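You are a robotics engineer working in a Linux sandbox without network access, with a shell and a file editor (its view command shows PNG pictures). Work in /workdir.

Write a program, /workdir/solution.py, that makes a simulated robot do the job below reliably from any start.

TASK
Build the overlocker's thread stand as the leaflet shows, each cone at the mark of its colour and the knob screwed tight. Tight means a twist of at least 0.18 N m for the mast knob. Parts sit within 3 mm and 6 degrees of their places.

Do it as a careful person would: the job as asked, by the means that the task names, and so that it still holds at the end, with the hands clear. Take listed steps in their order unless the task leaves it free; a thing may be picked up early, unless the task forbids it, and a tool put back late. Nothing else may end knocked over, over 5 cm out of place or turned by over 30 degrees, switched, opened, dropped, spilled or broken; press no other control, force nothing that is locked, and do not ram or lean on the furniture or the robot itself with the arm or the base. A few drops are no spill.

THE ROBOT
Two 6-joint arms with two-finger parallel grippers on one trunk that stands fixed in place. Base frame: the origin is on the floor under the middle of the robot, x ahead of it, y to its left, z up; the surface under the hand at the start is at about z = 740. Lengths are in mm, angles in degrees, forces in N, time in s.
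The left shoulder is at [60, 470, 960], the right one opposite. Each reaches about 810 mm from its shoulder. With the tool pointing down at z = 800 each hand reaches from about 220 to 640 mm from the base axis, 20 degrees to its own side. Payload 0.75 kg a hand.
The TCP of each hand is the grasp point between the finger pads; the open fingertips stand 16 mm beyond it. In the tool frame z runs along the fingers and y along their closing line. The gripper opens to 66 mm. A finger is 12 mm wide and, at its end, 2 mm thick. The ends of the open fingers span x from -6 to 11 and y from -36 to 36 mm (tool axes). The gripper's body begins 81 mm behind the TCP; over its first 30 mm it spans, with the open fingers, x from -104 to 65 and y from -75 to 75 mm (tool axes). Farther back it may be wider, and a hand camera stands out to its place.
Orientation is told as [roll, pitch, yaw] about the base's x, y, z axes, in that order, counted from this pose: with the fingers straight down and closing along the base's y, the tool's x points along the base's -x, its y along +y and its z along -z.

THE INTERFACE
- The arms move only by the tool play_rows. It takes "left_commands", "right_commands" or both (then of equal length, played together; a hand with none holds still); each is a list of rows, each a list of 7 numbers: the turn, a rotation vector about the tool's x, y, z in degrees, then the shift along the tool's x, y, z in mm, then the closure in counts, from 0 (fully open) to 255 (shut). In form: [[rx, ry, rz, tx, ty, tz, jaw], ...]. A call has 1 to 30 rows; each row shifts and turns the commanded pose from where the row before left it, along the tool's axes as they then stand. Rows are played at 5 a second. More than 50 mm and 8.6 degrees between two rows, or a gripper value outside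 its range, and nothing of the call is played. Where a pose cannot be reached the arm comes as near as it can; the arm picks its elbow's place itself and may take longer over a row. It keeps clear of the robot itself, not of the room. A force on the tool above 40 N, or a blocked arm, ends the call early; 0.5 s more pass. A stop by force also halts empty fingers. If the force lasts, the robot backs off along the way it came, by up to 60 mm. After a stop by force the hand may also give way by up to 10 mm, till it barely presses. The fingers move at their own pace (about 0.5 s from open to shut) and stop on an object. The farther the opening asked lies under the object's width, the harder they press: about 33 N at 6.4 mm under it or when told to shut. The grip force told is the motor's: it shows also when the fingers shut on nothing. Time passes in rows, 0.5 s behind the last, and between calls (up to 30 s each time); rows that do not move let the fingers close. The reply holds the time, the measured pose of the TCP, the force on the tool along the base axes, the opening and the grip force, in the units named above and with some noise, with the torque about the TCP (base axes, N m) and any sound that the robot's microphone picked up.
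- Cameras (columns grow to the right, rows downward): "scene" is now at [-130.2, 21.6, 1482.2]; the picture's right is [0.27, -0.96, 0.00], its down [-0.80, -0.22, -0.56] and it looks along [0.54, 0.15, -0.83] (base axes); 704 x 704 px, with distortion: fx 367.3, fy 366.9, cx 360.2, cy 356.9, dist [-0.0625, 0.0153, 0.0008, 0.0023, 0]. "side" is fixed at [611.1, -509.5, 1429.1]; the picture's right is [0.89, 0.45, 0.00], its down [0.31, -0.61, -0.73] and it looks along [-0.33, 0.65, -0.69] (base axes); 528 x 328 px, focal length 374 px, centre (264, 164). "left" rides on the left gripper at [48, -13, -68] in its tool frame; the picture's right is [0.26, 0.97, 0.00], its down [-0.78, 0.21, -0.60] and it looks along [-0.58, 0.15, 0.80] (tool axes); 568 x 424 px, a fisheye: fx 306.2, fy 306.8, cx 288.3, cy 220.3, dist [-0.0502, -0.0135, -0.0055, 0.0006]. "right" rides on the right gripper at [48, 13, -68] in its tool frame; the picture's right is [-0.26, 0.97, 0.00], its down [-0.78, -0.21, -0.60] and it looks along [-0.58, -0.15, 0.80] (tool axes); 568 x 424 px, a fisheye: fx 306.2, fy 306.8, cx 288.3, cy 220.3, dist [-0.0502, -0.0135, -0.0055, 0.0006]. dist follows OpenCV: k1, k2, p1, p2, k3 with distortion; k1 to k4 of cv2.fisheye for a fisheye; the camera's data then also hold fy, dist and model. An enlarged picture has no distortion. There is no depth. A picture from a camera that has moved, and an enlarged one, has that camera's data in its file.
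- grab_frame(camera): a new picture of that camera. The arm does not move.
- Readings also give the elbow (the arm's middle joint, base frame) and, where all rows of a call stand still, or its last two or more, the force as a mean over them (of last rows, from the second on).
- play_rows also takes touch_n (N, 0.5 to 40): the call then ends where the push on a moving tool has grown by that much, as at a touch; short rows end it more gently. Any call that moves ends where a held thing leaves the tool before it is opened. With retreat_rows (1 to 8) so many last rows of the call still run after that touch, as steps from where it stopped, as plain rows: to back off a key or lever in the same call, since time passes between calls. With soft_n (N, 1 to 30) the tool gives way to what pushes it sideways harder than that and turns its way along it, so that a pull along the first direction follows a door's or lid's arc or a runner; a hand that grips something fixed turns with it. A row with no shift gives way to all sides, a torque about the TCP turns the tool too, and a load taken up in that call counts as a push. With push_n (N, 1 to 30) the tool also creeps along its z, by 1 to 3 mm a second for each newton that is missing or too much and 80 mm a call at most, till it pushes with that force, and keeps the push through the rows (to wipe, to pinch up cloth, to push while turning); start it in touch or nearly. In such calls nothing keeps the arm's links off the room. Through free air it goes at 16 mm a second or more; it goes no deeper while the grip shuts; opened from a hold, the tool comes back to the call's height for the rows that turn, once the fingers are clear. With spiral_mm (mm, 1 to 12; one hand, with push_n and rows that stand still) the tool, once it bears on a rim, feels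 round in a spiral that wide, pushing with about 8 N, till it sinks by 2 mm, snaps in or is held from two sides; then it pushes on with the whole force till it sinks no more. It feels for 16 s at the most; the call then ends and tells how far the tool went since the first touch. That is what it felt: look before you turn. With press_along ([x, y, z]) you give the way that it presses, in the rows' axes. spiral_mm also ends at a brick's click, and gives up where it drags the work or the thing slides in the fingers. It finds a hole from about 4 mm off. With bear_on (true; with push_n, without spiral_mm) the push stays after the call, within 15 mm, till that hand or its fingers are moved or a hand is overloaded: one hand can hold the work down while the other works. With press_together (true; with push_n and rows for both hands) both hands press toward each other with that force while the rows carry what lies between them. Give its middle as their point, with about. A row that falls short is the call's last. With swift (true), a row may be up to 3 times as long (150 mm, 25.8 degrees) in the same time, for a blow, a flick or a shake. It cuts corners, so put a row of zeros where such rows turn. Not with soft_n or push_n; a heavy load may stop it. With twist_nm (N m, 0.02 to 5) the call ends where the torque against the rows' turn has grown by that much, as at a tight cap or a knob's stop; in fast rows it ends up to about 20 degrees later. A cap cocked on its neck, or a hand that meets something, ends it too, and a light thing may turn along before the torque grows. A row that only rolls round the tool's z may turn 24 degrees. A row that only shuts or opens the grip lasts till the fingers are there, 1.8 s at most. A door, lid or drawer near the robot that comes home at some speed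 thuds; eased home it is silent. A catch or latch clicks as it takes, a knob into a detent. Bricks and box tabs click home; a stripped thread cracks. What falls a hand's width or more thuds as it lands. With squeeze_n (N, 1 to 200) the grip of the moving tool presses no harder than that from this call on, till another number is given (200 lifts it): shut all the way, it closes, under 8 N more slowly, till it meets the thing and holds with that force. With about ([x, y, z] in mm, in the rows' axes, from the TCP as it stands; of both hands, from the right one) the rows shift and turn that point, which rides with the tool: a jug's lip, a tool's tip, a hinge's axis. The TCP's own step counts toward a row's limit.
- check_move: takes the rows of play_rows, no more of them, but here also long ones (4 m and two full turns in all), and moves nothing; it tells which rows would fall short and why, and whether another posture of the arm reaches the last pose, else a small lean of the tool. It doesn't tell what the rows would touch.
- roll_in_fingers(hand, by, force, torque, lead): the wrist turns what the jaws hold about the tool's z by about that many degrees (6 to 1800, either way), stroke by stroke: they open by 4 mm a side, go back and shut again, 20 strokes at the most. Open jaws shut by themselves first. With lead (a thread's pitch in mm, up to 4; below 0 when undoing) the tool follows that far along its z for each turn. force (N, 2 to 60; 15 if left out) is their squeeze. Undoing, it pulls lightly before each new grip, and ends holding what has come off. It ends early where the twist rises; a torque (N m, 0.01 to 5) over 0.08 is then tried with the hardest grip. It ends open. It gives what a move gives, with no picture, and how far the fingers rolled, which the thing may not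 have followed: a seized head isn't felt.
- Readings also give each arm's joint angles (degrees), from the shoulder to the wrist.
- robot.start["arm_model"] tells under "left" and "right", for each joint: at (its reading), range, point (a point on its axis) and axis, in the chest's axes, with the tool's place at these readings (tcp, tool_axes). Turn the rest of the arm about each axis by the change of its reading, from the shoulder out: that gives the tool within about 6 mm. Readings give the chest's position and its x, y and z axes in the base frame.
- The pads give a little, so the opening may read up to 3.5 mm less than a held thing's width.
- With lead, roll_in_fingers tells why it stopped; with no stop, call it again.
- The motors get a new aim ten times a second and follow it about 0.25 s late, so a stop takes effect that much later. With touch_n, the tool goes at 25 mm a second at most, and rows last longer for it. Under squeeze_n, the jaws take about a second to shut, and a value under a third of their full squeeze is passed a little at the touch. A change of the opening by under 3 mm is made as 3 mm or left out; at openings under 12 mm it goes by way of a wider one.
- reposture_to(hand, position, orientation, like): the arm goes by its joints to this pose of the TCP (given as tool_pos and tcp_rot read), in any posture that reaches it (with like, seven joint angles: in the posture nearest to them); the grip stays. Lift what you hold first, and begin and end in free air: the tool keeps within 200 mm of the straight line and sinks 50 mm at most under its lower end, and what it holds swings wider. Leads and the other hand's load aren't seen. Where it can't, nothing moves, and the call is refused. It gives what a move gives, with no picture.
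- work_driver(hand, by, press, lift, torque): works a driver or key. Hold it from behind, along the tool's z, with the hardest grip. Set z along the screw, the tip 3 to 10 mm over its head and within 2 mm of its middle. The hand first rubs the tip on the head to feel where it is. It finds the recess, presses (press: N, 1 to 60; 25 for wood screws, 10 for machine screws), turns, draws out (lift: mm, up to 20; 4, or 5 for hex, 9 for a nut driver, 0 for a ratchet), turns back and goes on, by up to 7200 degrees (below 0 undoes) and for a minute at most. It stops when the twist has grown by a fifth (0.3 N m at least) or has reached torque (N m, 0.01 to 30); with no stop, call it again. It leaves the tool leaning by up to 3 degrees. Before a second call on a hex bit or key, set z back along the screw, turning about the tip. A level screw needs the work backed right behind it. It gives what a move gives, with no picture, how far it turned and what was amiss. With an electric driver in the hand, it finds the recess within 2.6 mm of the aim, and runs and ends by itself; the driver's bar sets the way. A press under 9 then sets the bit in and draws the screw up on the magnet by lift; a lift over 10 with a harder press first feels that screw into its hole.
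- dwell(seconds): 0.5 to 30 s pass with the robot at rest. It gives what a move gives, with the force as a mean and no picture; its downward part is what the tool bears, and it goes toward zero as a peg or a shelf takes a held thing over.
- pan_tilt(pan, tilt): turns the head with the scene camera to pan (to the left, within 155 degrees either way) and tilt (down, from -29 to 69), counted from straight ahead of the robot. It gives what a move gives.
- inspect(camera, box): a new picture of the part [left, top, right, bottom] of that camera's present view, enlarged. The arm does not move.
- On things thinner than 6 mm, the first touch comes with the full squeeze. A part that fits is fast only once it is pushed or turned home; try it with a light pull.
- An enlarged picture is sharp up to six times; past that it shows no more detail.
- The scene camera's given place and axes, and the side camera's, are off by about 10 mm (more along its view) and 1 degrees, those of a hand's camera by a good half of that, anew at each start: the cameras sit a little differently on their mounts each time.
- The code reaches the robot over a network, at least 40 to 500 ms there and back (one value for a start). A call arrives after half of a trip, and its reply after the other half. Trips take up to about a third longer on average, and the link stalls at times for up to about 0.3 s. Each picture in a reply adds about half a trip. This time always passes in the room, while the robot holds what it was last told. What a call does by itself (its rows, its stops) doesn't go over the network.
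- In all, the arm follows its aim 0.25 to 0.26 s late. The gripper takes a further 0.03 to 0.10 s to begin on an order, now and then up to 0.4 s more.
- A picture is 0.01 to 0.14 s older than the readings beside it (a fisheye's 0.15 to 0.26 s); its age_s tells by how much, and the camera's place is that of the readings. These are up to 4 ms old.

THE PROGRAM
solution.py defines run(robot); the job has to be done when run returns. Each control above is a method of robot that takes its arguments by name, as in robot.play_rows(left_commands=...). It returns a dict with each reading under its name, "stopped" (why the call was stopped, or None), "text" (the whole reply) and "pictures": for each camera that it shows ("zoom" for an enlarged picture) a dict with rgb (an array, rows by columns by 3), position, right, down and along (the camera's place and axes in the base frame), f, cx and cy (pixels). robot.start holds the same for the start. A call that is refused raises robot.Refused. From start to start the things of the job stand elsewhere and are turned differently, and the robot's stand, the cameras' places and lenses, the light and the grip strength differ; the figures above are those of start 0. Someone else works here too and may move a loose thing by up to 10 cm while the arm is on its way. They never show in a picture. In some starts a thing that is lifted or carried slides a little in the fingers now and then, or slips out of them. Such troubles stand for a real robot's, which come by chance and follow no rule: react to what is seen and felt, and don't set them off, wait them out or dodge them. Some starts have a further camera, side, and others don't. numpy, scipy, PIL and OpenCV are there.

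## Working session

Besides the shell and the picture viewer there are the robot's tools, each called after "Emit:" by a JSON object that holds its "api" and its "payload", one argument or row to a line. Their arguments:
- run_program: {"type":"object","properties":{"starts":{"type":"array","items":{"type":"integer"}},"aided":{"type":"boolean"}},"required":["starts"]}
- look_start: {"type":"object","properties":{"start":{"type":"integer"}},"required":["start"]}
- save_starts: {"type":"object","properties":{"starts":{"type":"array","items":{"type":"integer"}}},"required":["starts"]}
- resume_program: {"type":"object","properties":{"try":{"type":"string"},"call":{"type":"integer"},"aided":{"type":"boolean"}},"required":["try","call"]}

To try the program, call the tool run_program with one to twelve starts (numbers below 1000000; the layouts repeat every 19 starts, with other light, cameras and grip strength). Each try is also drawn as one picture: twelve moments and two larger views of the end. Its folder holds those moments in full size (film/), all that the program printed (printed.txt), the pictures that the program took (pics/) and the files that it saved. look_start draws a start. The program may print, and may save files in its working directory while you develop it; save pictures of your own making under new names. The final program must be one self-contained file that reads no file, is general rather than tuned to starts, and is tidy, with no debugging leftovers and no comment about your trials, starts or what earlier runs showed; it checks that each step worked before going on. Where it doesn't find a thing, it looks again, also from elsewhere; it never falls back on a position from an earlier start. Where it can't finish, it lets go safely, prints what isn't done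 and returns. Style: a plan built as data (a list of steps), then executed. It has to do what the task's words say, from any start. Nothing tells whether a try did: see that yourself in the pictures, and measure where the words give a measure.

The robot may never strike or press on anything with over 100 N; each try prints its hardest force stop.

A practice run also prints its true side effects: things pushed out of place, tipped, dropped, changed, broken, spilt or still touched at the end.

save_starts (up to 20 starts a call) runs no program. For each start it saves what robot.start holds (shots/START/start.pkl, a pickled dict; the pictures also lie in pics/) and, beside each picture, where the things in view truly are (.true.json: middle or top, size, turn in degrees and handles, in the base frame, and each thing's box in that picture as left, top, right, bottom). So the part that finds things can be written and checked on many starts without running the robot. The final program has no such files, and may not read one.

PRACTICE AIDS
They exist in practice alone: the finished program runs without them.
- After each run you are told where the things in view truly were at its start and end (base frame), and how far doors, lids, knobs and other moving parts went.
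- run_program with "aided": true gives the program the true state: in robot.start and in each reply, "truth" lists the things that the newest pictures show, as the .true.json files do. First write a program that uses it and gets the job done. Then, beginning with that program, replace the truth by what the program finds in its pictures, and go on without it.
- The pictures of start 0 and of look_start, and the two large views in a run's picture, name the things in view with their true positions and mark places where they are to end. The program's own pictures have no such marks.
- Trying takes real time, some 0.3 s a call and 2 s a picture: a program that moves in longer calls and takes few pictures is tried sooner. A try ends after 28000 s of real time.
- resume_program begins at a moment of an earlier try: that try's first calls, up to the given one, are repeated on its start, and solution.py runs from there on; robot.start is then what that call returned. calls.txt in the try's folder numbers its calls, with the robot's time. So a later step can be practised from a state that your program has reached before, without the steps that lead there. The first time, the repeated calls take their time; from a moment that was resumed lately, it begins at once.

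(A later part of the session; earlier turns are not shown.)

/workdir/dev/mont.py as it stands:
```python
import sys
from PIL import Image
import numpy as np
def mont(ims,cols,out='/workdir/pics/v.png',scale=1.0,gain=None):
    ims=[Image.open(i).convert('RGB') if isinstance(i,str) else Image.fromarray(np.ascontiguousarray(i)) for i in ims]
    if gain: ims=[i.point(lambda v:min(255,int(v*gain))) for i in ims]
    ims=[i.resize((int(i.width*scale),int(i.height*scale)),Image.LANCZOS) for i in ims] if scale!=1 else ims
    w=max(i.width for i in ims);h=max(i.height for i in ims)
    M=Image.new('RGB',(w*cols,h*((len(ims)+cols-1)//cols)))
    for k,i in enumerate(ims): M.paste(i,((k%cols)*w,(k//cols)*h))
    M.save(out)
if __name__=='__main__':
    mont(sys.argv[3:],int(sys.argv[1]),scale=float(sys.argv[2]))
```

View /workdir/pics/v.png

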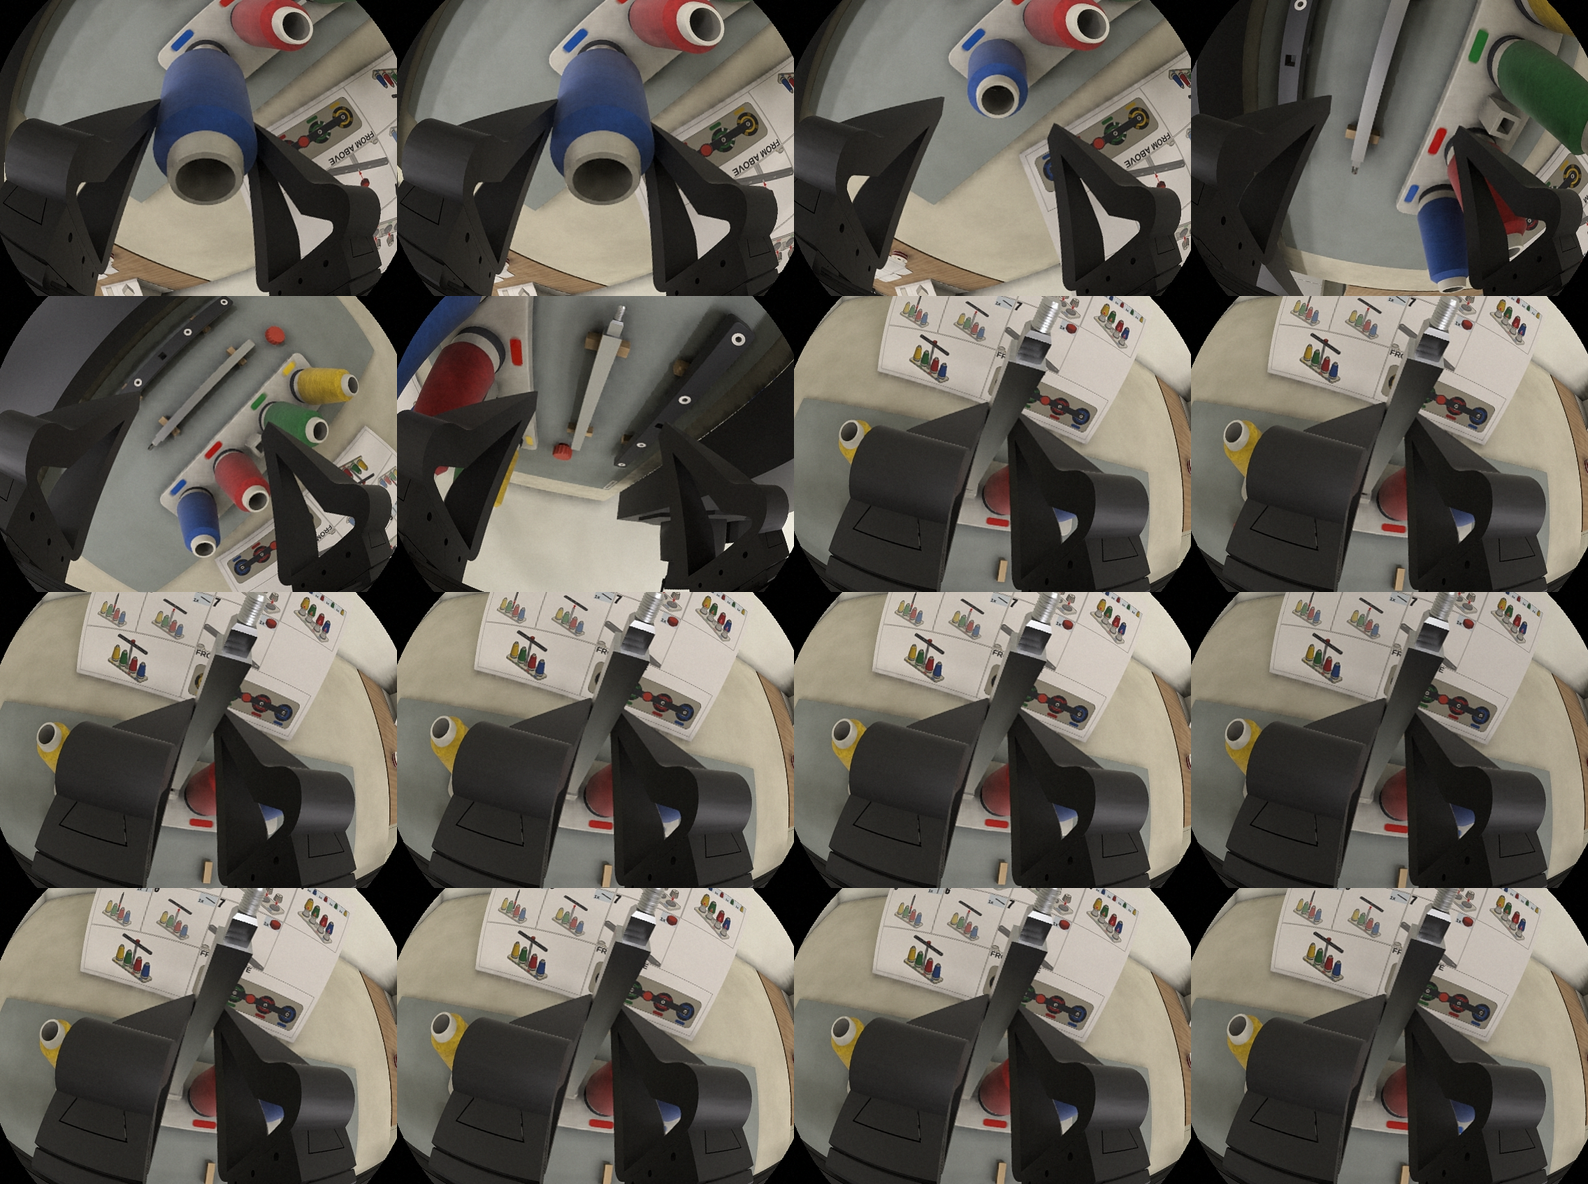

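```bash
cd /workdir/runs/025_start1010/pics; python3 /workdir/dev/mont.py 3 0.9 522_left.png 525_left.png 530_left.png 538_left.png 542_left.png 545_left.png 554_left.png 558_left.png 562_left.png 567_left.png 573_left.png 577_left.png
```

```text
(no output)
```

View /workdir/pics/v.png

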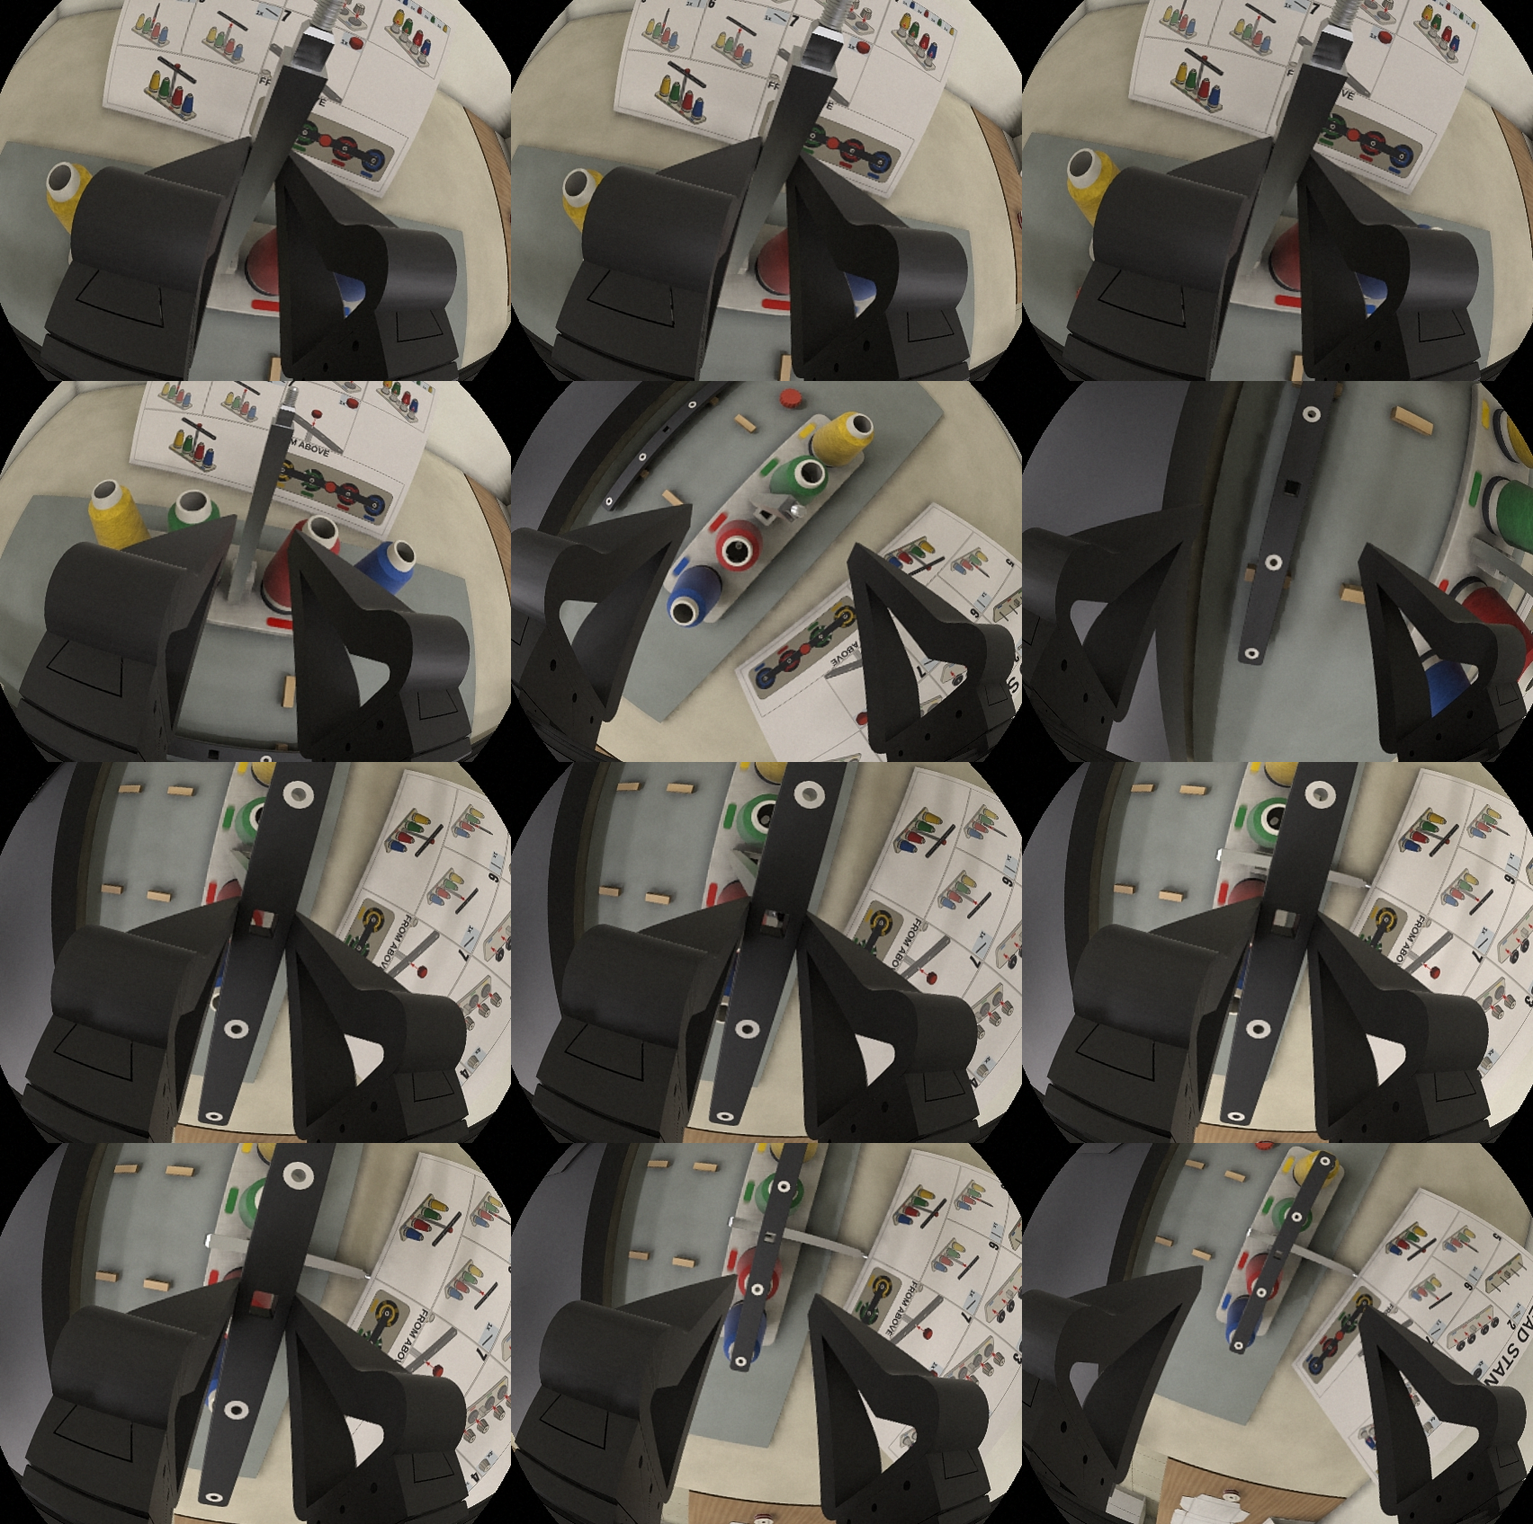

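```bash
cd /workdir/runs/025_start1010/pics; python3 - <<'E'
from PIL import Image
import sys
sys.path.insert(0,'/workdir/dev')
from mont import mont
import numpy as np
ims=[]
for n,box in ((480,(200,200,360,360)),(490,(200,200,360,360)),(514,(200,200,360,360)),(530,(200,200,360,360)),(538,(190,130,350,290)),(542,(220,70,380,230))):
    im=Image.open(f'{n}_left.png').convert('RGB').crop(box).resize((480,480),Image.LANCZOS).point(lambda v:min(255,int(v*1.4)))
    ims.append(np.array(im))
mont(ims,3)
E
```

```text
(no output)
```

View /workdir/pics/v.png

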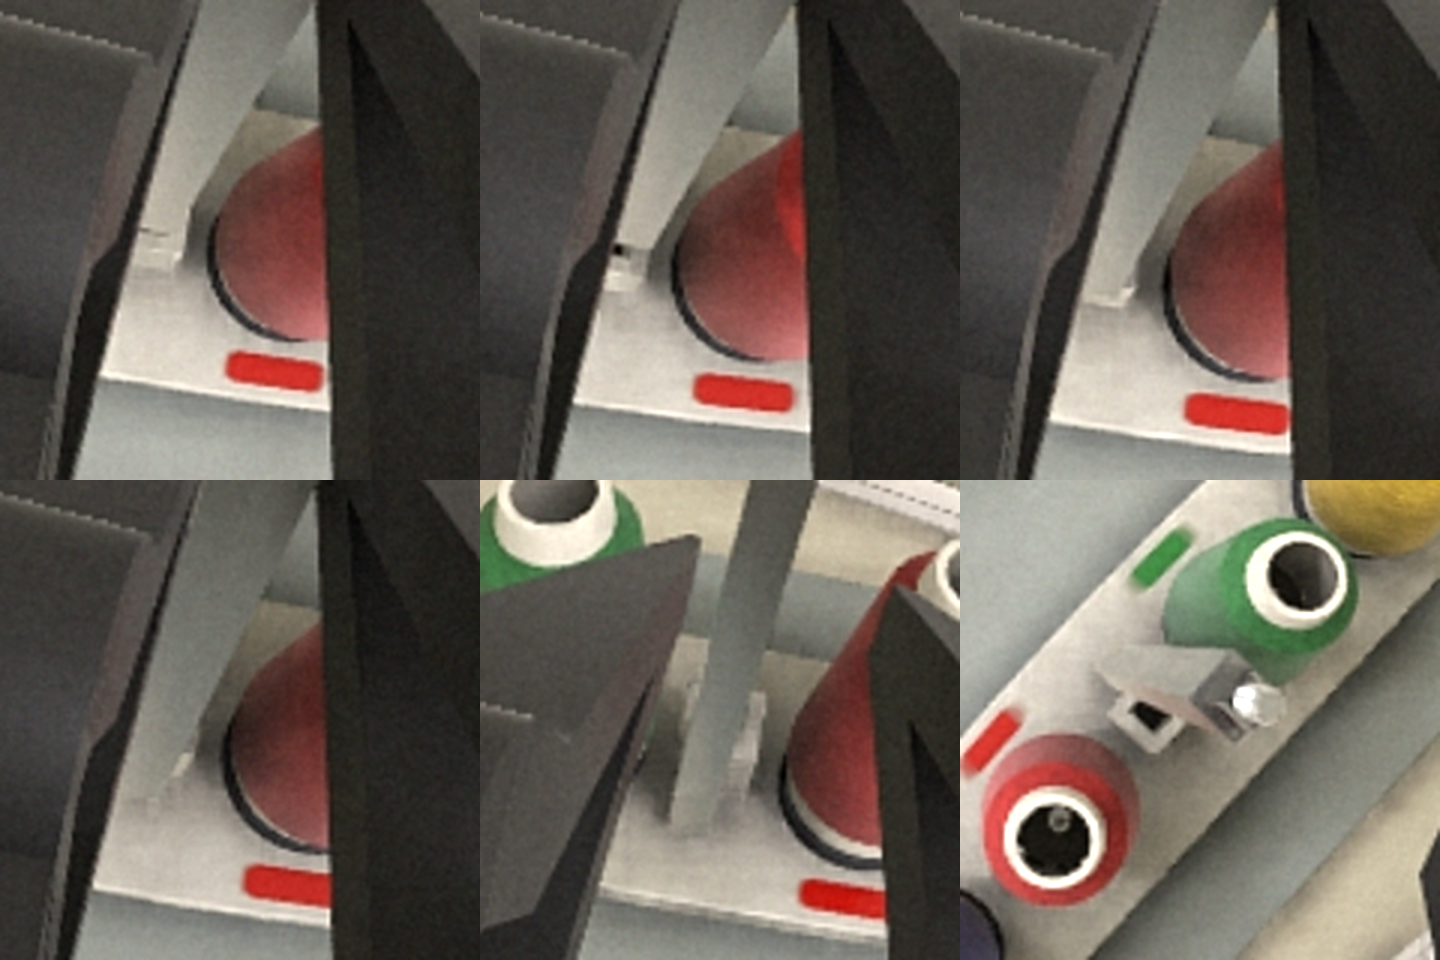

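```bash
cd /workdir; cat src/c_shapes.py src/b_vision.py
```

```text
# ---------------------------------------------------------------- shapes

def box_distance(beyond):
    return np.linalg.norm(np.maximum(beyond, 0), axis=-1) + np.minimum(beyond.max(-1), 0)


class Lathe:
    """A round part. Its profile runs from foot to top as (height, radius, contrast of the face above)."""

    def __init__(self, foot, profile, bores):
        self.levels = np.array([row[:2] for row in profile], float)
        self.paints = [foot] + [row[2] for row in profile]
        self.bores = bores
        self.height, self.radius = self.levels.max(0)
        rise, growth = np.diff(self.levels, axis=0).T
        self.slopes = np.vstack([[0, -1], unit(np.c_[rise, -growth]), [0, 1]])
        heights = np.linspace(0, self.height, int(self.height / 9) + 2)
        self.hull = np.vstack([r * ring(24) + z * Z for z, r in self.levels])
        self.skin = np.vstack([self.radius_at(z) * ring(24) + z * Z for z in heights])
        self.middle, self.half = self.height / 2 * Z, np.array([self.radius, self.radius, self.height / 2])

    def radius_at(self, z):
        return np.interp(z, *self.levels.T)

    def distance(self, points):
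        r, z = np.hypot(points[..., 0], points[..., 1]), points[..., 2]
        return box_distance(np.stack([r - self.radius_at(z), np.abs(z - self.height / 2) - self.height / 2], -1))

    def outline(self, eye):
        pieces = []
        for k, (z, r) in enumerate(self.levels):
            rows = arc(z * Z, r, int(r * 1.5) + 12)
            sight = unit(eye - rows[:, :3])
            radial = np.cross(rows[:, 3:6], Z)
            below, above = [((a * radial + b * Z) * sight).sum(1) for a, b in self.slopes[k:k + 2]]
            rows[:, 6:] = np.outer(above > 0, self.paints[k + 1]) - np.outer(below > 0, self.paints[k])
            crease = (above > 0) & (below > 0)
            keep = (np.maximum(above, below) > 0.03) & (~crease | rows[:, 6:].any(1))
            pieces.append(rows[keep])
        for lower, upper, paint in zip(self.levels, self.levels[1:], self.paints[1:]):
            if upper[0] - lower[0] > 10:
                pieces.append(flanks(eye, np.zeros(3), lower, upper, int((upper[0] - lower[0]) / 4), paint))
        for z, facing, (radius, contrast) in zip((0, self.height), (-1, 1), self.bores):
            if facing * unit(eye - z * Z)[2] > 0.2:
                pieces.append(arc(z * Z, radius, int(radius) + 12, facing * contrast))
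        rows = np.vstack(pieces)
        rays = rows[:, :3] + np.multiply.outer((4, 8, 14, 22), unit(eye - rows[:, :3]))
        return rows[self.distance(rays).min(0) > -0.3]


class Prism:
    """A thing made of boxes (centre, half sizes), with the outline of its details."""

    def __init__(self, boxes, paint=ANY, details=None):
        self.boxes, self.paint, self.details = np.array(boxes, float), paint, details
        corners = np.vstack([centre + half * grid(*[(-1, 1)] * 3) for centre, half in self.boxes])
        self.middle, self.half = (corners.max(0) + corners.min(0)) / 2, np.ptp(corners, axis=0) / 2
        self.height = corners[:, 2].max()

    @cached_property
    def skin(self):
        return np.vstack([centre + grid(*[np.linspace(-h, h, int(h / 4) + 2) for h in half])
                          for centre, half in self.boxes])

    @property
    def hull(self):
        return self.skin

    def distance(self, points):
        return np.min([box_distance(np.abs(points - centre) - half) for centre, half in self.boxes], axis=0)

    def outline(self, eye):
        return np.vstack([box_outline(eye, *self.boxes[0], self.paint), self.details(eye)])


def box_outline(eye, centre, half, paint=ANY):
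    """A box's silhouette, and its creases too where no contrast is expected."""
    pieces = [np.zeros((0, 9))]
    faces = [sign * axis for axis in np.eye(3) for sign in (1, -1)]
    facing = [unit(eye - centre - half * face) @ face for face in faces]
    for (a, seen), (b, other) in product(zip(faces, facing), repeat=2):
        if a @ b == 0 and seen > 0 and (other < 0 or 0.15 < other < seen and not paint.any()):
            middle, reach = centre + half * (a + b), half * np.cross(a, b)
            pieces.append(line(middle - reach, middle + reach, int(size(reach) / 5) + 4, paint, 1.5 / (size(reach) + 5)))
    return np.vstack(pieces)


# The stand's frame lies in the middle of its base's top, with the colour marks towards -x.
STAND_HEIGHT = 763.0
SPINDLES = (123.0, 48.0, -48.0, -123.0)
SPINDLE_TOP, SOCKET_TOP, BOARD_TOP, TABLE_TOP = 70.0, 30.0, -14.0, -23.0
MARKS = grid((-37,), SPINDLES, (0.8,))
BOARD_CENTRE, BOARD_HALF = np.array([-65.0, 0.0, BOARD_TOP]), np.array([160.0, 390.0])
HUES = {"yellow": 48, "green": 122, "red": 0, "blue": 222}
TINTS = {"yellow": np.array([0.5, 0.3, -0.8]), "green": np.array([-0.45, 0.8, -0.35]),
         "red": np.array([0.8, -0.4, -0.4]), "blue": np.array([-0.6, -0.2, 0.8])}

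BASE = Prism([((0, 0, -7), (47, 162, 7))])
GROUND = Prism([(BOARD_CENTRE - 20 * Z, (*BOARD_HALF, 20)), ((0, 0, TABLE_TOP - 200), (900, 1500, 200)), *BASE.boxes])
POSTS = Prism([((0, 0, SOCKET_TOP / 2), (11.5, 11.5, SOCKET_TOP / 2))]
              + [((0, y, SPINDLE_TOP / 2), (3, 3, SPINDLE_TOP / 2)) for y in SPINDLES])
RESTS = Prism([((x, y, BOARD_TOP + 5), (16, 6, 5)) for x in (-105, -177) for y in (-70, 70)])
WALL = Prism([((0, 835, 400), (900, 200, 500))])
LEAFLET, LEAFLET_POSE = Prism([((40, 0, 160), (40, 235, 160))]), pose(rot(18 * Y), (115, 0, TABLE_TOP))

# The robot's own platform, and the foot and the turret of an arm that stands on it.
PLATFORM = Prism([((-20, 0, 822), (199, 640, 15))])
FOOT, TURRET = [Lathe(ANY, [(0, r, ANY), (height, r, ANY)], []) for r, height in ((118, 53), (60, 180))]
ROBOT = [(PLATFORM, np.eye(4))] + [(shape, shift((60, y, 837))) for shape in (FOOT, TURRET) for y in (470, -470)]


def far_edges(eye, rim):
    """Those points of a level rim that are seen across the face within."""
    return rim[(unit(eye - rim[:, :3]) * np.cross(Z, rim[:, 3:6])).sum(1) > -0.03]


def base_outline(eye, colours):
    """The marks, the socket, the spindles and the far edges of the base."""
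    pieces = [rectangle(SOCKET_TOP * Z, (6.4, 6.4), (5, 5), DARK),
              rectangle(SOCKET_TOP * Z, (11.35, 11.35), (4, 4), BRIGHT),
              far_edges(eye, rectangle(-0.6 * Z, (46.8, 161.7), (8, 30), BRIGHT, 14.2, 3))]
    for y, mark, colour in zip(SPINDLES, MARKS, colours):
        pieces += [rectangle(mark, (4.85, 16), (0, 6), TINTS[colour] + DARK, 4.85, 3),
                   flanks(eye, y * Y, (15, 2.95), (SPINDLE_TOP - 3, 2.95), 5),
                   arc(y * Y + (SPINDLE_TOP - 1) * Z, 2.7, 3, ANY, heading(eye - y * Y) + 120, 120)]
    return np.vstack(pieces)


def stand_outline(eye, colours, slid=np.eye(4)):
    """The base, which may have slid from its first place, and the far edges of the board."""
    base = base_outline(at(inv(slid), eye), colours)
    board = far_edges(eye, rectangle(BOARD_CENTRE, BOARD_HALF, (12, 24), np.array([-0.7, -0.3, 0])))
    return np.vstack([np.c_[at(slid, base[:, :3]), base[:, 3:6] @ slid[:3, :3].T, base[:, 6:]], board])


def cone_shape(tint):
    return Lathe(ANY, [(0, 26.3, ANY), (10, 26.3, tint), (15.5, 28.5, tint), (90, 20, tint), (96, 13.7, ANY),
                       (105, 12.1, ANY)], [(24, ANY), (9.7, DARK)])


def mast_details(eye):
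    tenon = box_outline(eye, 195 * Z, np.array([4, 4, 5.0]))
    return np.vstack([*[tenon[np.abs(tenon[:, 5]) > 0.5]] * 2, flanks(eye, np.zeros(3), (202, 2.6), (212, 2.6), 8)])


def bar_details(eye):
    if eye[2] < 12:
        return np.zeros((0, 9))
    eyelets = [arc(y * Y + 12.3 * Z, r, 10, contrast) for y in SPINDLES for r, contrast in ((5.3, BRIGHT), (2.5, DARK))]
    return np.vstack(eyelets)


PAD = Lathe(ANY, [(0, 26, ANY), (1, 27, ANY), (8, 27, ANY), (9, 26, ANY)], [(3.4, DARK)] * 2)
INSERT = Lathe(ANY, [(0, 21.5, ANY), (38.5, 17.5, ANY), (40, 16.55, BRIGHT)], [(3.55, DARK)] * 2)
KNOB = Lathe(TINTS["red"], [(z, r, TINTS["red"]) for z, r in ((0, 9), (6, 14.6), (18, 14.6), (20, 12.7))],
             [(3, DARK)])
MAST = Prism([((0, 0, 96), (6, 6, 94)), ((0, 0, 201.5), (4, 4, 11.5))], ANY, mast_details)
BAR = Prism([((0, 0, 6), (10, 135, 6))], DARK, bar_details)

# The gripper, in the tool's frame. A finger's sections are (z, least x, most x, inner y, outer y).
OPEN = 66.0
FINGER = np.array([(16, -1.5, 8.5, 0, 2), (0, -7.5, 12.5, 1.3, 8), (-20, -15.5, 17.5, 3.3, 17.5),
                   (-40, -23.5, 26, 5.5, 25.5), (-50, -26, 29, 6, 28), (-73, -19, 21, 7, 28)])
BODY = np.vstack([np.c_[grid((-7, 9), span(65, 13), (-86,)), np.full(22, 15)],
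                  [(53, -13, -81, 13), (53, 13, -81, 13), (34, 0, -85, 10), (-30, 0, -97, 14),
                   (-55, 0, -122, 22), (-86, 0, -116, 32), (-5, 0, -120, 32), (0, 0, -160, 42)]])


def finger_points(width, side):
    heights = np.linspace(16, -73, 16)
    sections = np.array([np.interp(-heights, -FINGER[:, 0], column) for column in FINGER[:, 1:].T]).T
    return np.vstack([grid(np.linspace(x0, x1, int((x1 - x0) / 9) + 2), side * (width / 2 + np.array(ys)), (z,))
                      for z, (x0, x1, *ys) in zip(heights, sections)])


def as_balls(points):
    return np.c_[points, np.zeros(len(points))]


def gripper_balls(width):
    """The gripper as balls (x, y, z, radius)."""
    return np.vstack([as_balls(finger_points(width, side)) for side in (1, -1)] + [BODY])


def finger_outline(width):
    pieces = []
    for side in (1, -1):
        edge = np.array([[14.1, 14.8, -14], [8.5, 0.3, 16], [-1.5, -0.1, 15], [-15.8, 4.0, -24]])
        edge = ((edge + width / 2 * Y) * [1, side, 1])[::side]
        pieces += [line(a, b, count, DARK, margin)
                   for a, b, count, margin in zip(edge, edge[1:], (10, 5, 10), (0.12, 0.25, 0.12))]
    return np.vstack(pieces)


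# ---------------------------------------------------------------- pictures

BRIGHT, DARK, ANY = np.full(3, 1 / 3), np.full(3, -1 / 3), np.zeros(3)


class View:
    """A picture with its lens, its camera's pose and what hides things in it."""

    def __init__(self, picture, correction=np.eye(4)):
        self.rgb = cv2.GaussianBlur(np.asarray(picture["rgb"], np.float32), (0, 0), 0.7)
        self.height, self.width = self.rgb.shape[:2]
        axes = np.array([picture["right"], picture["down"], picture["along"]], float).T
        self.told = pose(rot(rotvec(axes)), picture["position"])
        self.T = correction @ self.told
        self.f = np.array([picture["f"], picture.get("fy", picture["f"])], float)
        self.centre = np.array([picture["cx"], picture["cy"]], float) - 0.5
        self.k = np.array(picture.get("dist", np.zeros(5)), float)
        self.fisheye = picture.get("model") == "fisheye"
        self.grain = max(0.4, float(np.median(np.abs(self.rgb[::4, 2:] - self.rgb[::4, :-2]))) / 2)
        self.softened = {}
        self.uncover()

    @property
    def eye(self):
        return self.T[:3, 3]

    def project(self, points):
        x, y, z = np.moveaxis(at(inv(self.T), points), -1, 0)
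        k = self.k
        if self.fisheye:
            r = np.maximum(np.hypot(x, y), 1e-9)
            t = np.minimum(np.arctan2(r, z), 1.4)
            gain = t * np.polyval([*k[::-1], 1], t * t) / r
            u, v = x * gain, y * gain
        else:
            x, y = np.clip([x, y] / np.maximum(z, 1e-3), -4, 4)
            r2 = x * x + y * y
            gain = 1 + r2 * (k[0] + r2 * (k[1] + r2 * k[4]))
            u = x * gain + 2 * k[2] * x * y + k[3] * (r2 + 2 * x * x)
            v = y * gain + 2 * k[3] * x * y + k[2] * (r2 + 2 * y * y)
        return np.stack([u, v], -1) * self.f + self.centre

    def on_level(self, pixels, z):
        """Where the rays through these pixels meet the level z."""
        flat = (np.asarray(pixels, float).reshape(-1, 1, 2) - self.centre) / self.f
        undistort = cv2.fisheye.undistortPoints if self.fisheye else cv2.undistortPoints
        rays = np.c_[undistort(flat, np.eye(3), self.k)[:, 0], np.ones(len(flat))] @ self.T[:3, :3].T
        return self.eye + rays * (z - self.eye[2]) / np.minimum(rays[:, 2:], -1e-3)

    def scale(self, point):
        """Pixels to the millimetre at a point."""
        return self.f[0] / size(point - self.eye)

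    def sample(self, pixels, image=None):
        """The picture's values at a row or a grid of pixels."""
        places = np.asarray(pixels, np.float32)
        values = cv2.remap(self.rgb if image is None else image, places if places.ndim == 3 else places[None],
                           None, cv2.INTER_LINEAR, borderMode=cv2.BORDER_REPLICATE)
        return values if places.ndim == 3 else values[0]

    def soft(self, blur):
        if blur not in self.softened:
            self.softened[blur] = cv2.GaussianBlur(self.rgb, (0, 0), blur)
        return self.softened[blur]

    def silhouette(self, points, margin=0):
        mask = np.zeros(self.depth.shape, np.uint8)
        points = points[at(inv(self.T), points)[:, 2] > 5]
        if len(points):
            hull = cv2.convexHull(self.project(points).round().astype(np.int32))
            cv2.polylines(cv2.fillConvexPoly(mask, hull, 1), [hull], True, 1, 2 * margin + 1)
        return mask > 0

    def uncover(self):
        self.depth = np.full((self.height, self.width), np.inf, np.float32)
        if self.fisheye:
            v, u = np.ogrid[:self.height, :self.width]
            self.depth[np.hypot(u - self.centre[0], v - self.centre[1]) > 0.96 * self.f[0]] = 0

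    def cover(self, points, distance=None, margin=3):
        """Notes that the hull of these points hides what lies behind it."""
        mask = self.silhouette(points, margin)
        distance = size(points.mean(0) - self.eye) if distance is None else distance
        self.depth[mask] = np.minimum(self.depth[mask], distance)

    def shows(self, points, margin=3):
        pixels = self.project(points)
        inner = np.clip(pixels, margin, [self.width - 1 - margin, self.height - 1 - margin])
        depth = self.depth[inner[..., 1].astype(int), inner[..., 0].astype(int)]
        return (pixels == inner).all(-1) & (np.linalg.norm(points - self.eye, axis=-1) < depth)

    def normals(self, points, tangents):
        """Where outline points lie in the picture, and the direction to their left there."""
        pixels = self.project(points)
        along = unit(self.project(points + 0.2 * tangents) - pixels)
        return pixels, np.stack([along[..., 1], -along[..., 0]], -1)

    def edges(self, pixels, normals, contrast, reach):
        """The offset of the best edge within reach along each normal, and how far to trust it."""
        step = max(0.5, reach / 20)
        offsets = np.arange(-reach - 2 * step, reach + 2.1 * step, step)
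        across = pixels[:, None] + normals[:, None] * offsets[None, :, None]
        along = normals[:, None, ::-1] * [1.2, -1.2]
        profile = sum(self.sample(across + k * along) for k in (-1, 0, 1)) / 3
        response = strength((profile[:, 2:] - profile[:, :-2]) / (2 * step), contrast[:, None])
        before, here, after = response[:, :-2], response[:, 1:-1], response[:, 2:]
        offsets = offsets[2:-2]
        merit = np.sqrt(np.maximum(here, 0)) * np.exp(-0.5 * (offsets / reach) ** 2)
        merit *= (here >= before) & (here >= after)
        best = np.arange(len(pixels)), merit.argmax(1)
        bend = np.minimum(before[best] - 2 * here[best] + after[best], -1e-6)
        exact = offsets[best[1]] + step * np.clip(0.5 * (before[best] - after[best]) / bend, -1, 1)
        return exact, np.clip((here[best] / self.grain - 2) / 6, 0, 1) * (merit[best] > 0)


def strength(slope, contrast):
    """How strongly a change of colour has the expected contrast, or any if none is expected."""
    return np.where(contrast.any(-1), (slope * contrast).sum(-1), np.linalg.norm(slope, axis=-1) / 1.7)


# An outline is an array with a row for each point: its place, its tangent, and the weights
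# of red, green and blue by which the picture is brighter to its left than to its right.

def outline(points, tangents, contrast):
    return np.c_[points, np.broadcast_to(tangents, points.shape), np.broadcast_to(contrast, points.shape)]


def line(a, b, count, contrast=ANY, margin=0.1):
    a, b = np.array(a, float), np.array(b, float)
    shares = np.linspace(margin, 1 - margin, count)[:, None]
    return outline(a + (b - a) * shares, unit(b - a), contrast)


def ring(count, start=0, sweep=360):
    a = np.radians(start + sweep * (np.arange(count) + 0.5) / max(count, 1))
    return np.c_[np.cos(a), np.sin(a), np.zeros(count)]


def arc(centre, radius, count, contrast=ANY, start=0, sweep=360):
    radial = ring(count, start, sweep)
    return outline(np.asarray(centre) + radius * radial, np.cross(Z, radial), contrast)


def rectangle(centre, half, counts, contrast=ANY, radius=0, corner_count=0):
    """A level rectangle with round corners; counts are the points along its x and y sides."""
    pieces = []
    for quarter, signs in enumerate([(1, 1), (-1, 1), (-1, -1), (1, -1)]):
        corner = centre + np.r_[np.multiply(signs, np.subtract(half, radius)), 0]
        side = quarter % 2
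        start = corner + radius * level(90 * quarter + 90)
        end = start + 2 * (half[side] - radius) * level(90 * quarter + 180)
        pieces += [line(start, end, counts[side], contrast),
                   arc(corner, radius, corner_count, contrast, 90 * quarter, 90)]
    return np.vstack(pieces)


def flanks(eye, centre, lower, upper, count, contrast=ANY):
    """The two silhouette lines of an upright frustum between two (height, radius) pairs."""
    (z0, r0), (z1, r1) = lower, upper
    e = eye - centre
    cosine = (r0 + (r1 - r0) * (e[2] - z0) / (z1 - z0)) / max(size(e[:2]), 1e-6)
    if abs(cosine) >= 0.98:
        return np.zeros((0, 9))
    pieces = []
    for sign in (1, -1):
        radial = level(heading(e) + sign * np.degrees(np.arccos(cosine)))
        ends = [centre + r0 * radial + z0 * Z, centre + r1 * radial + z1 * Z]
        pieces.append(line(*ends[::sign], count, contrast))
    return np.vstack(pieces)


@dataclass
class Fit:
    T: np.ndarray
    score: float = 0.0
    count: int = 0
    information: np.ndarray = None

    def good(self, score=0.55, count=20):
        return self.score >= score and self.count >= count


def fit(views, shape, T, spread, reach, pivot=None, noise=0.5):
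    """Moves a thing from the pose T until its outline lies on the edges in the views.

    shape gives the outline for an eye in the thing's own frame. spread is how far the pose
    may be off (three turns, three shifts) in the axes of pivot, by default the thing's own.
    Edges are sought within reach pixels at first, and then ever nearer.
    """
    pivot = T if pivot is None else pivot
    local = inv(pivot) @ T
    prior = np.diag(1 / np.square(spread))
    x, information, score, count = np.zeros(6), np.zeros((6, 6)), 0.0, 0
    for reach in np.geomspace(reach, 4 * noise, 3 + int(2.5 * np.log(max(1, reach / 4 / noise)))):
        now, matches = pivot @ nudge(x) @ local, []
        for view in views:
            rows = shape(at(inv(now), view.eye))
            rows = rows[view.shows(at(now, rows[:, :3]))]
            if len(rows):
                pixels, normals = view.normals(at(now, rows[:, :3]), rows[:, 3:6] @ now[:3, :3].T)
                offsets, weight = view.edges(pixels, normals, rows[:, 6:], reach)
                matches.append((view, rows[:, :3], pixels + normals * offsets[:, None], normals, weight))
        if not matches:
            return Fit(T)
        weight = np.concatenate([match[4] for match in matches])

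        def misses(x):
            moved = pivot @ nudge(x) @ local
            return np.concatenate([((view.project(at(moved, points)) - pixels) * normals).sum(1)
                                   for view, points, pixels, normals, _ in matches])

        miss, J = jacobian(misses, x)
        for _ in range(4):
            trust = weight / (1 + (4 * miss / reach) ** 2) / (reach / 2) ** 2
            information = J.T @ (J * trust[:, None])
            step = -np.linalg.solve(information + prior, J.T @ (trust * miss) + prior @ x)
            x, miss = x + step, miss + J @ step
        score, count = float(np.mean((np.abs(miss) < 2.5 * noise) & (weight > 0.1))), len(miss)
    return Fit(pivot @ nudge(x) @ local, score, count, information)


def best_shift(view, shape, T, shifts, blur=1.5):
    """Of the pose T moved by each of the shifts, the one whose outline meets most edges."""
    rows = shape(at(inv(T), view.eye))
    if not len(rows):
        return Fit(T)
    points = at(T, rows[:, :3])
    normals = blur * view.normals(points, rows[:, 3:6] @ T[:3, :3].T)[1]
    points = points + shifts[:, None]
    pixels, shown = view.project(points), view.shows(points)
    slope = view.sample(pixels + normals, view.soft(blur)) - view.sample(pixels - normals, view.soft(blur))
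    merit = np.where(shown, np.tanh(strength(slope, rows[:, 6:]) / 16), 0.15).mean(1)
    best = merit.argmax()
    return Fit(shift(shifts[best]) @ T, float(merit[best]), int(shown[best].sum()))
```

```bash
cd /workdir/dev; cat devrun.py; cat opts.py; cat mstat.py; cat dv.py; cat rep.py
```

```text
import sys; sys.path.insert(0,"/workdir/dev")
def run(robot):
    import harness
    harness.run(robot,globals())
DROP={'pad':1,'insert':2,'cone':1,'mast':2,'bar':2,'knob':2}
"""errors of in-hand measurements against the truth log"""
from dv import *
import re,sys
def truthlog(run):
    out=[]; t=0
    for l in open(f'/workdir/runs/{run}/truth.txt'):
        t=t if 'None' in l.split()[1] else float(l.split()[1][2:])
        for m in re.finditer(r'(\w+\.\w+)\[(-?\d+), (-?\d+), (-?\d+)\]/(\d+)',l): out.append((t,m[1],np.array(m.groups()[1:4],float),int(m[5])))
    return out
def cases(runs,kind):
    for run in runs:
        TL=truthlog(run); st=true_stand(int(run.split('start')[1])); st[2]=763; first=True
        for l in open(f'/workdir/runs/{run}/notes.txt'):
            if 'picked' in l: first=True
            m=re.match(r'(\d+) measure (\d+) (.*?) w ',l)
            if m and kind in m[3]:
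                c,a,v=state(run,int(m[2])); p=a.load; T=a.T@p.held; mid=at(T,p.shape.middle)-c.scene.stand[:3,3]+st
                cand=[x for x in TL if x[1].endswith(kind) and x[0]<=int(m[1])+0.5 and size(x[2]-mid)<9]
                if cand and cand[-1][0]>int(m[1])-2: yield run,int(m[2]),first,c,a,v,cand[-1][2]-st+c.scene.stand[:3,3],cand[-1][3]
                first=False
if __name__=='__main__':
    runs=[d.split('/')[-1] for d in sorted(glob.glob('/workdir/runs/016*'))]
    for kind in sys.argv[1:]:
        R=[]
        for run,n,first,c,a,v,true,tilt in cases(runs,kind):
            p=a.load; mid=at(a.T@p.held,p.shape.middle); d=unit(mid-v.eye); side=unit(np.cross(d,Z)); up=np.cross(side,d); e=mid-true
            R.append((first,e@d,e@side,e@up,size(e[:2]),angle(d,-Z),a.width))
        R=np.array(R)
        for f in (1,0): print(kind,'first' if f else 'later',(R[:,0]==f).sum(),'depth,side,up,lateral,angle,w: mean',R[R[:,0]==f,1:].mean(0),'sd',R[R[:,0]==f,1:].std(0))
        if kind=='pad': print(R[np.argsort(R[:,-1])][:,[0,1,4,5,6]].T.round(1))
from lib import *
import pickle,types,json,glob
from mont import mont
from PIL import Image
np.set_printoptions(linewidth=200,suppress=True,precision=2)
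def loadpic(p):
    d=json.load(open(p+'.json')); d['rgb']=np.array(Image.open(p+'.png').convert('RGB')); return d
def draw(v,items,z=2,crop=None,gain=1.0):
    im=cv2.resize(np.clip(v.rgb*gain,0,255).astype(np.uint8),None,fx=z,fy=z,interpolation=cv2.INTER_CUBIC); U=[]
    for shape,T in items:
        P=at(T,shape(at(inv(T),v.eye))[:,:3]); ok=v.shows(P)
        for u,o in zip(v.project(P),ok):
            u=((u+.5)*z-.5).round().astype(int)
            if np.abs(u).max()<3000: cv2.circle(im,tuple(map(int,u)),1,(255,0,255) if o else (0,255,255),-1); U.append(u)
    if crop and U:
        U=np.array(U); lo=np.clip(U.min(0)-crop,0,None); hi=U.max(0)+crop; im=im[lo[1]:hi[1],lo[0]:hi[0]]
    return im
def truth(st):
    T={}
    for f in glob.glob(f'/workdir/shots/{st%19}/pics/*.true.json'):
        for t in json.load(open(f))['things']: T[(t['name'],tuple(t['centre']))]=t
    return list(T.values())
def true_stand(st):
    b=[t for t in truth(st) if 'bar' in t['name']][0]['centre']; return np.array([b[0]+177,b[1],761.])

def kinds():
    return {k.name:k for k in [*CONES.values(),KNOBS,PADS,INSERTS,BARS,MASTS]}
def state(run,n):
    """cell, arm, view from a saved state"""
    d=f'/workdir/runs/{run}/ov/'; S=pickle.load(open(d+f'{n:03d}.pkl','rb'))
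    c=Cell(types.SimpleNamespace(start=pickle.load(open(d+'start.pkl','rb'))))
    c.scene=Scene(S['stand'],S.get('colours',list(HUES))); a=c.arms[S['side']=='right']
    a.q,a.width,a.offsets,a.mount=S['q'],S['width'],S['offsets'],S['mount']; c.whites[a]=S['white']
    for name,T,sure,placed,holder,held in S['parts']:
        p=Part(kinds()[name],T,sure,placed,a if holder else None,held); c.scene.parts.append(p)
        if holder: a.load=p
    v=View(S['raw'],a.correction); c.picture=lambda *x,**k:v
    return c,a,v

def ck(run,k):
    """cell and fitter from a checkpoint"""
    import harness, lib
    G=vars(lib); robot=types.SimpleNamespace()
    c,_=harness.load(f'/workdir/runs/{run}/ck{k:02d}.pkl',robot,G)
    return c,Fitter(c),plan_for(c.scene.colours)
"""short report of runs: python3 rep.py 016"""
import sys,glob,re
from collections import Counter
for d in sorted(glob.glob(f'/workdir/runs/*_start*')):
    if d.split('/')[-1][:3] not in sys.argv[1:] and d.split('/')[-1] not in sys.argv[1:]: continue
    L=open(d+'/notes.txt').read().split('\n'); step=-1; seen={}
    ts=[int(l.split()[0]) for l in L if ' STEP ' in l]; print('==',d.split('/')[-1],*[b-a for a,b in zip(ts,ts[1:])],[l for l in L if ' cpu ' in l])
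    for l in L:
        if ' STEP ' in l: step=l.split()[2]
        if re.search(r'PRINT|LOST|DROPPED|DRAG|GAVE|Traceback|Error|TEXT|confirm False|picked False|STOP (?!.*torque grew)',l):
            t,m=l.split(' ',1) if l[0].isdigit() else ('',l)
            if 'LOST' in m: m=' '.join(re.findall(r'\w+:LOST',m))
            if 'STOP' in m: m='STOP '+m.split(': ',1)[-1][:28]
            if 'TEXT' in m: m='BODY' if "robot's body" in m else m[:70]
            if 'DROPPED' in m: m=' '.join(m.split()[:2])
            if 'thud' in m or 'stopped on its way' in m: continue
            if 'picked' in m: m=m.split(' w ')[0]
            if 'was stopped' in m and 'way' not in m: continue
            seen.setdefault((step,m.replace('PRINT ','')[:80]),[]).append(t)
    print('   '+' | '.join(f"s{s} t{t[0]}{'x%d'%len(t) if len(t)>1 else ''} {m}" for (s,m),t in seen.items()))
```

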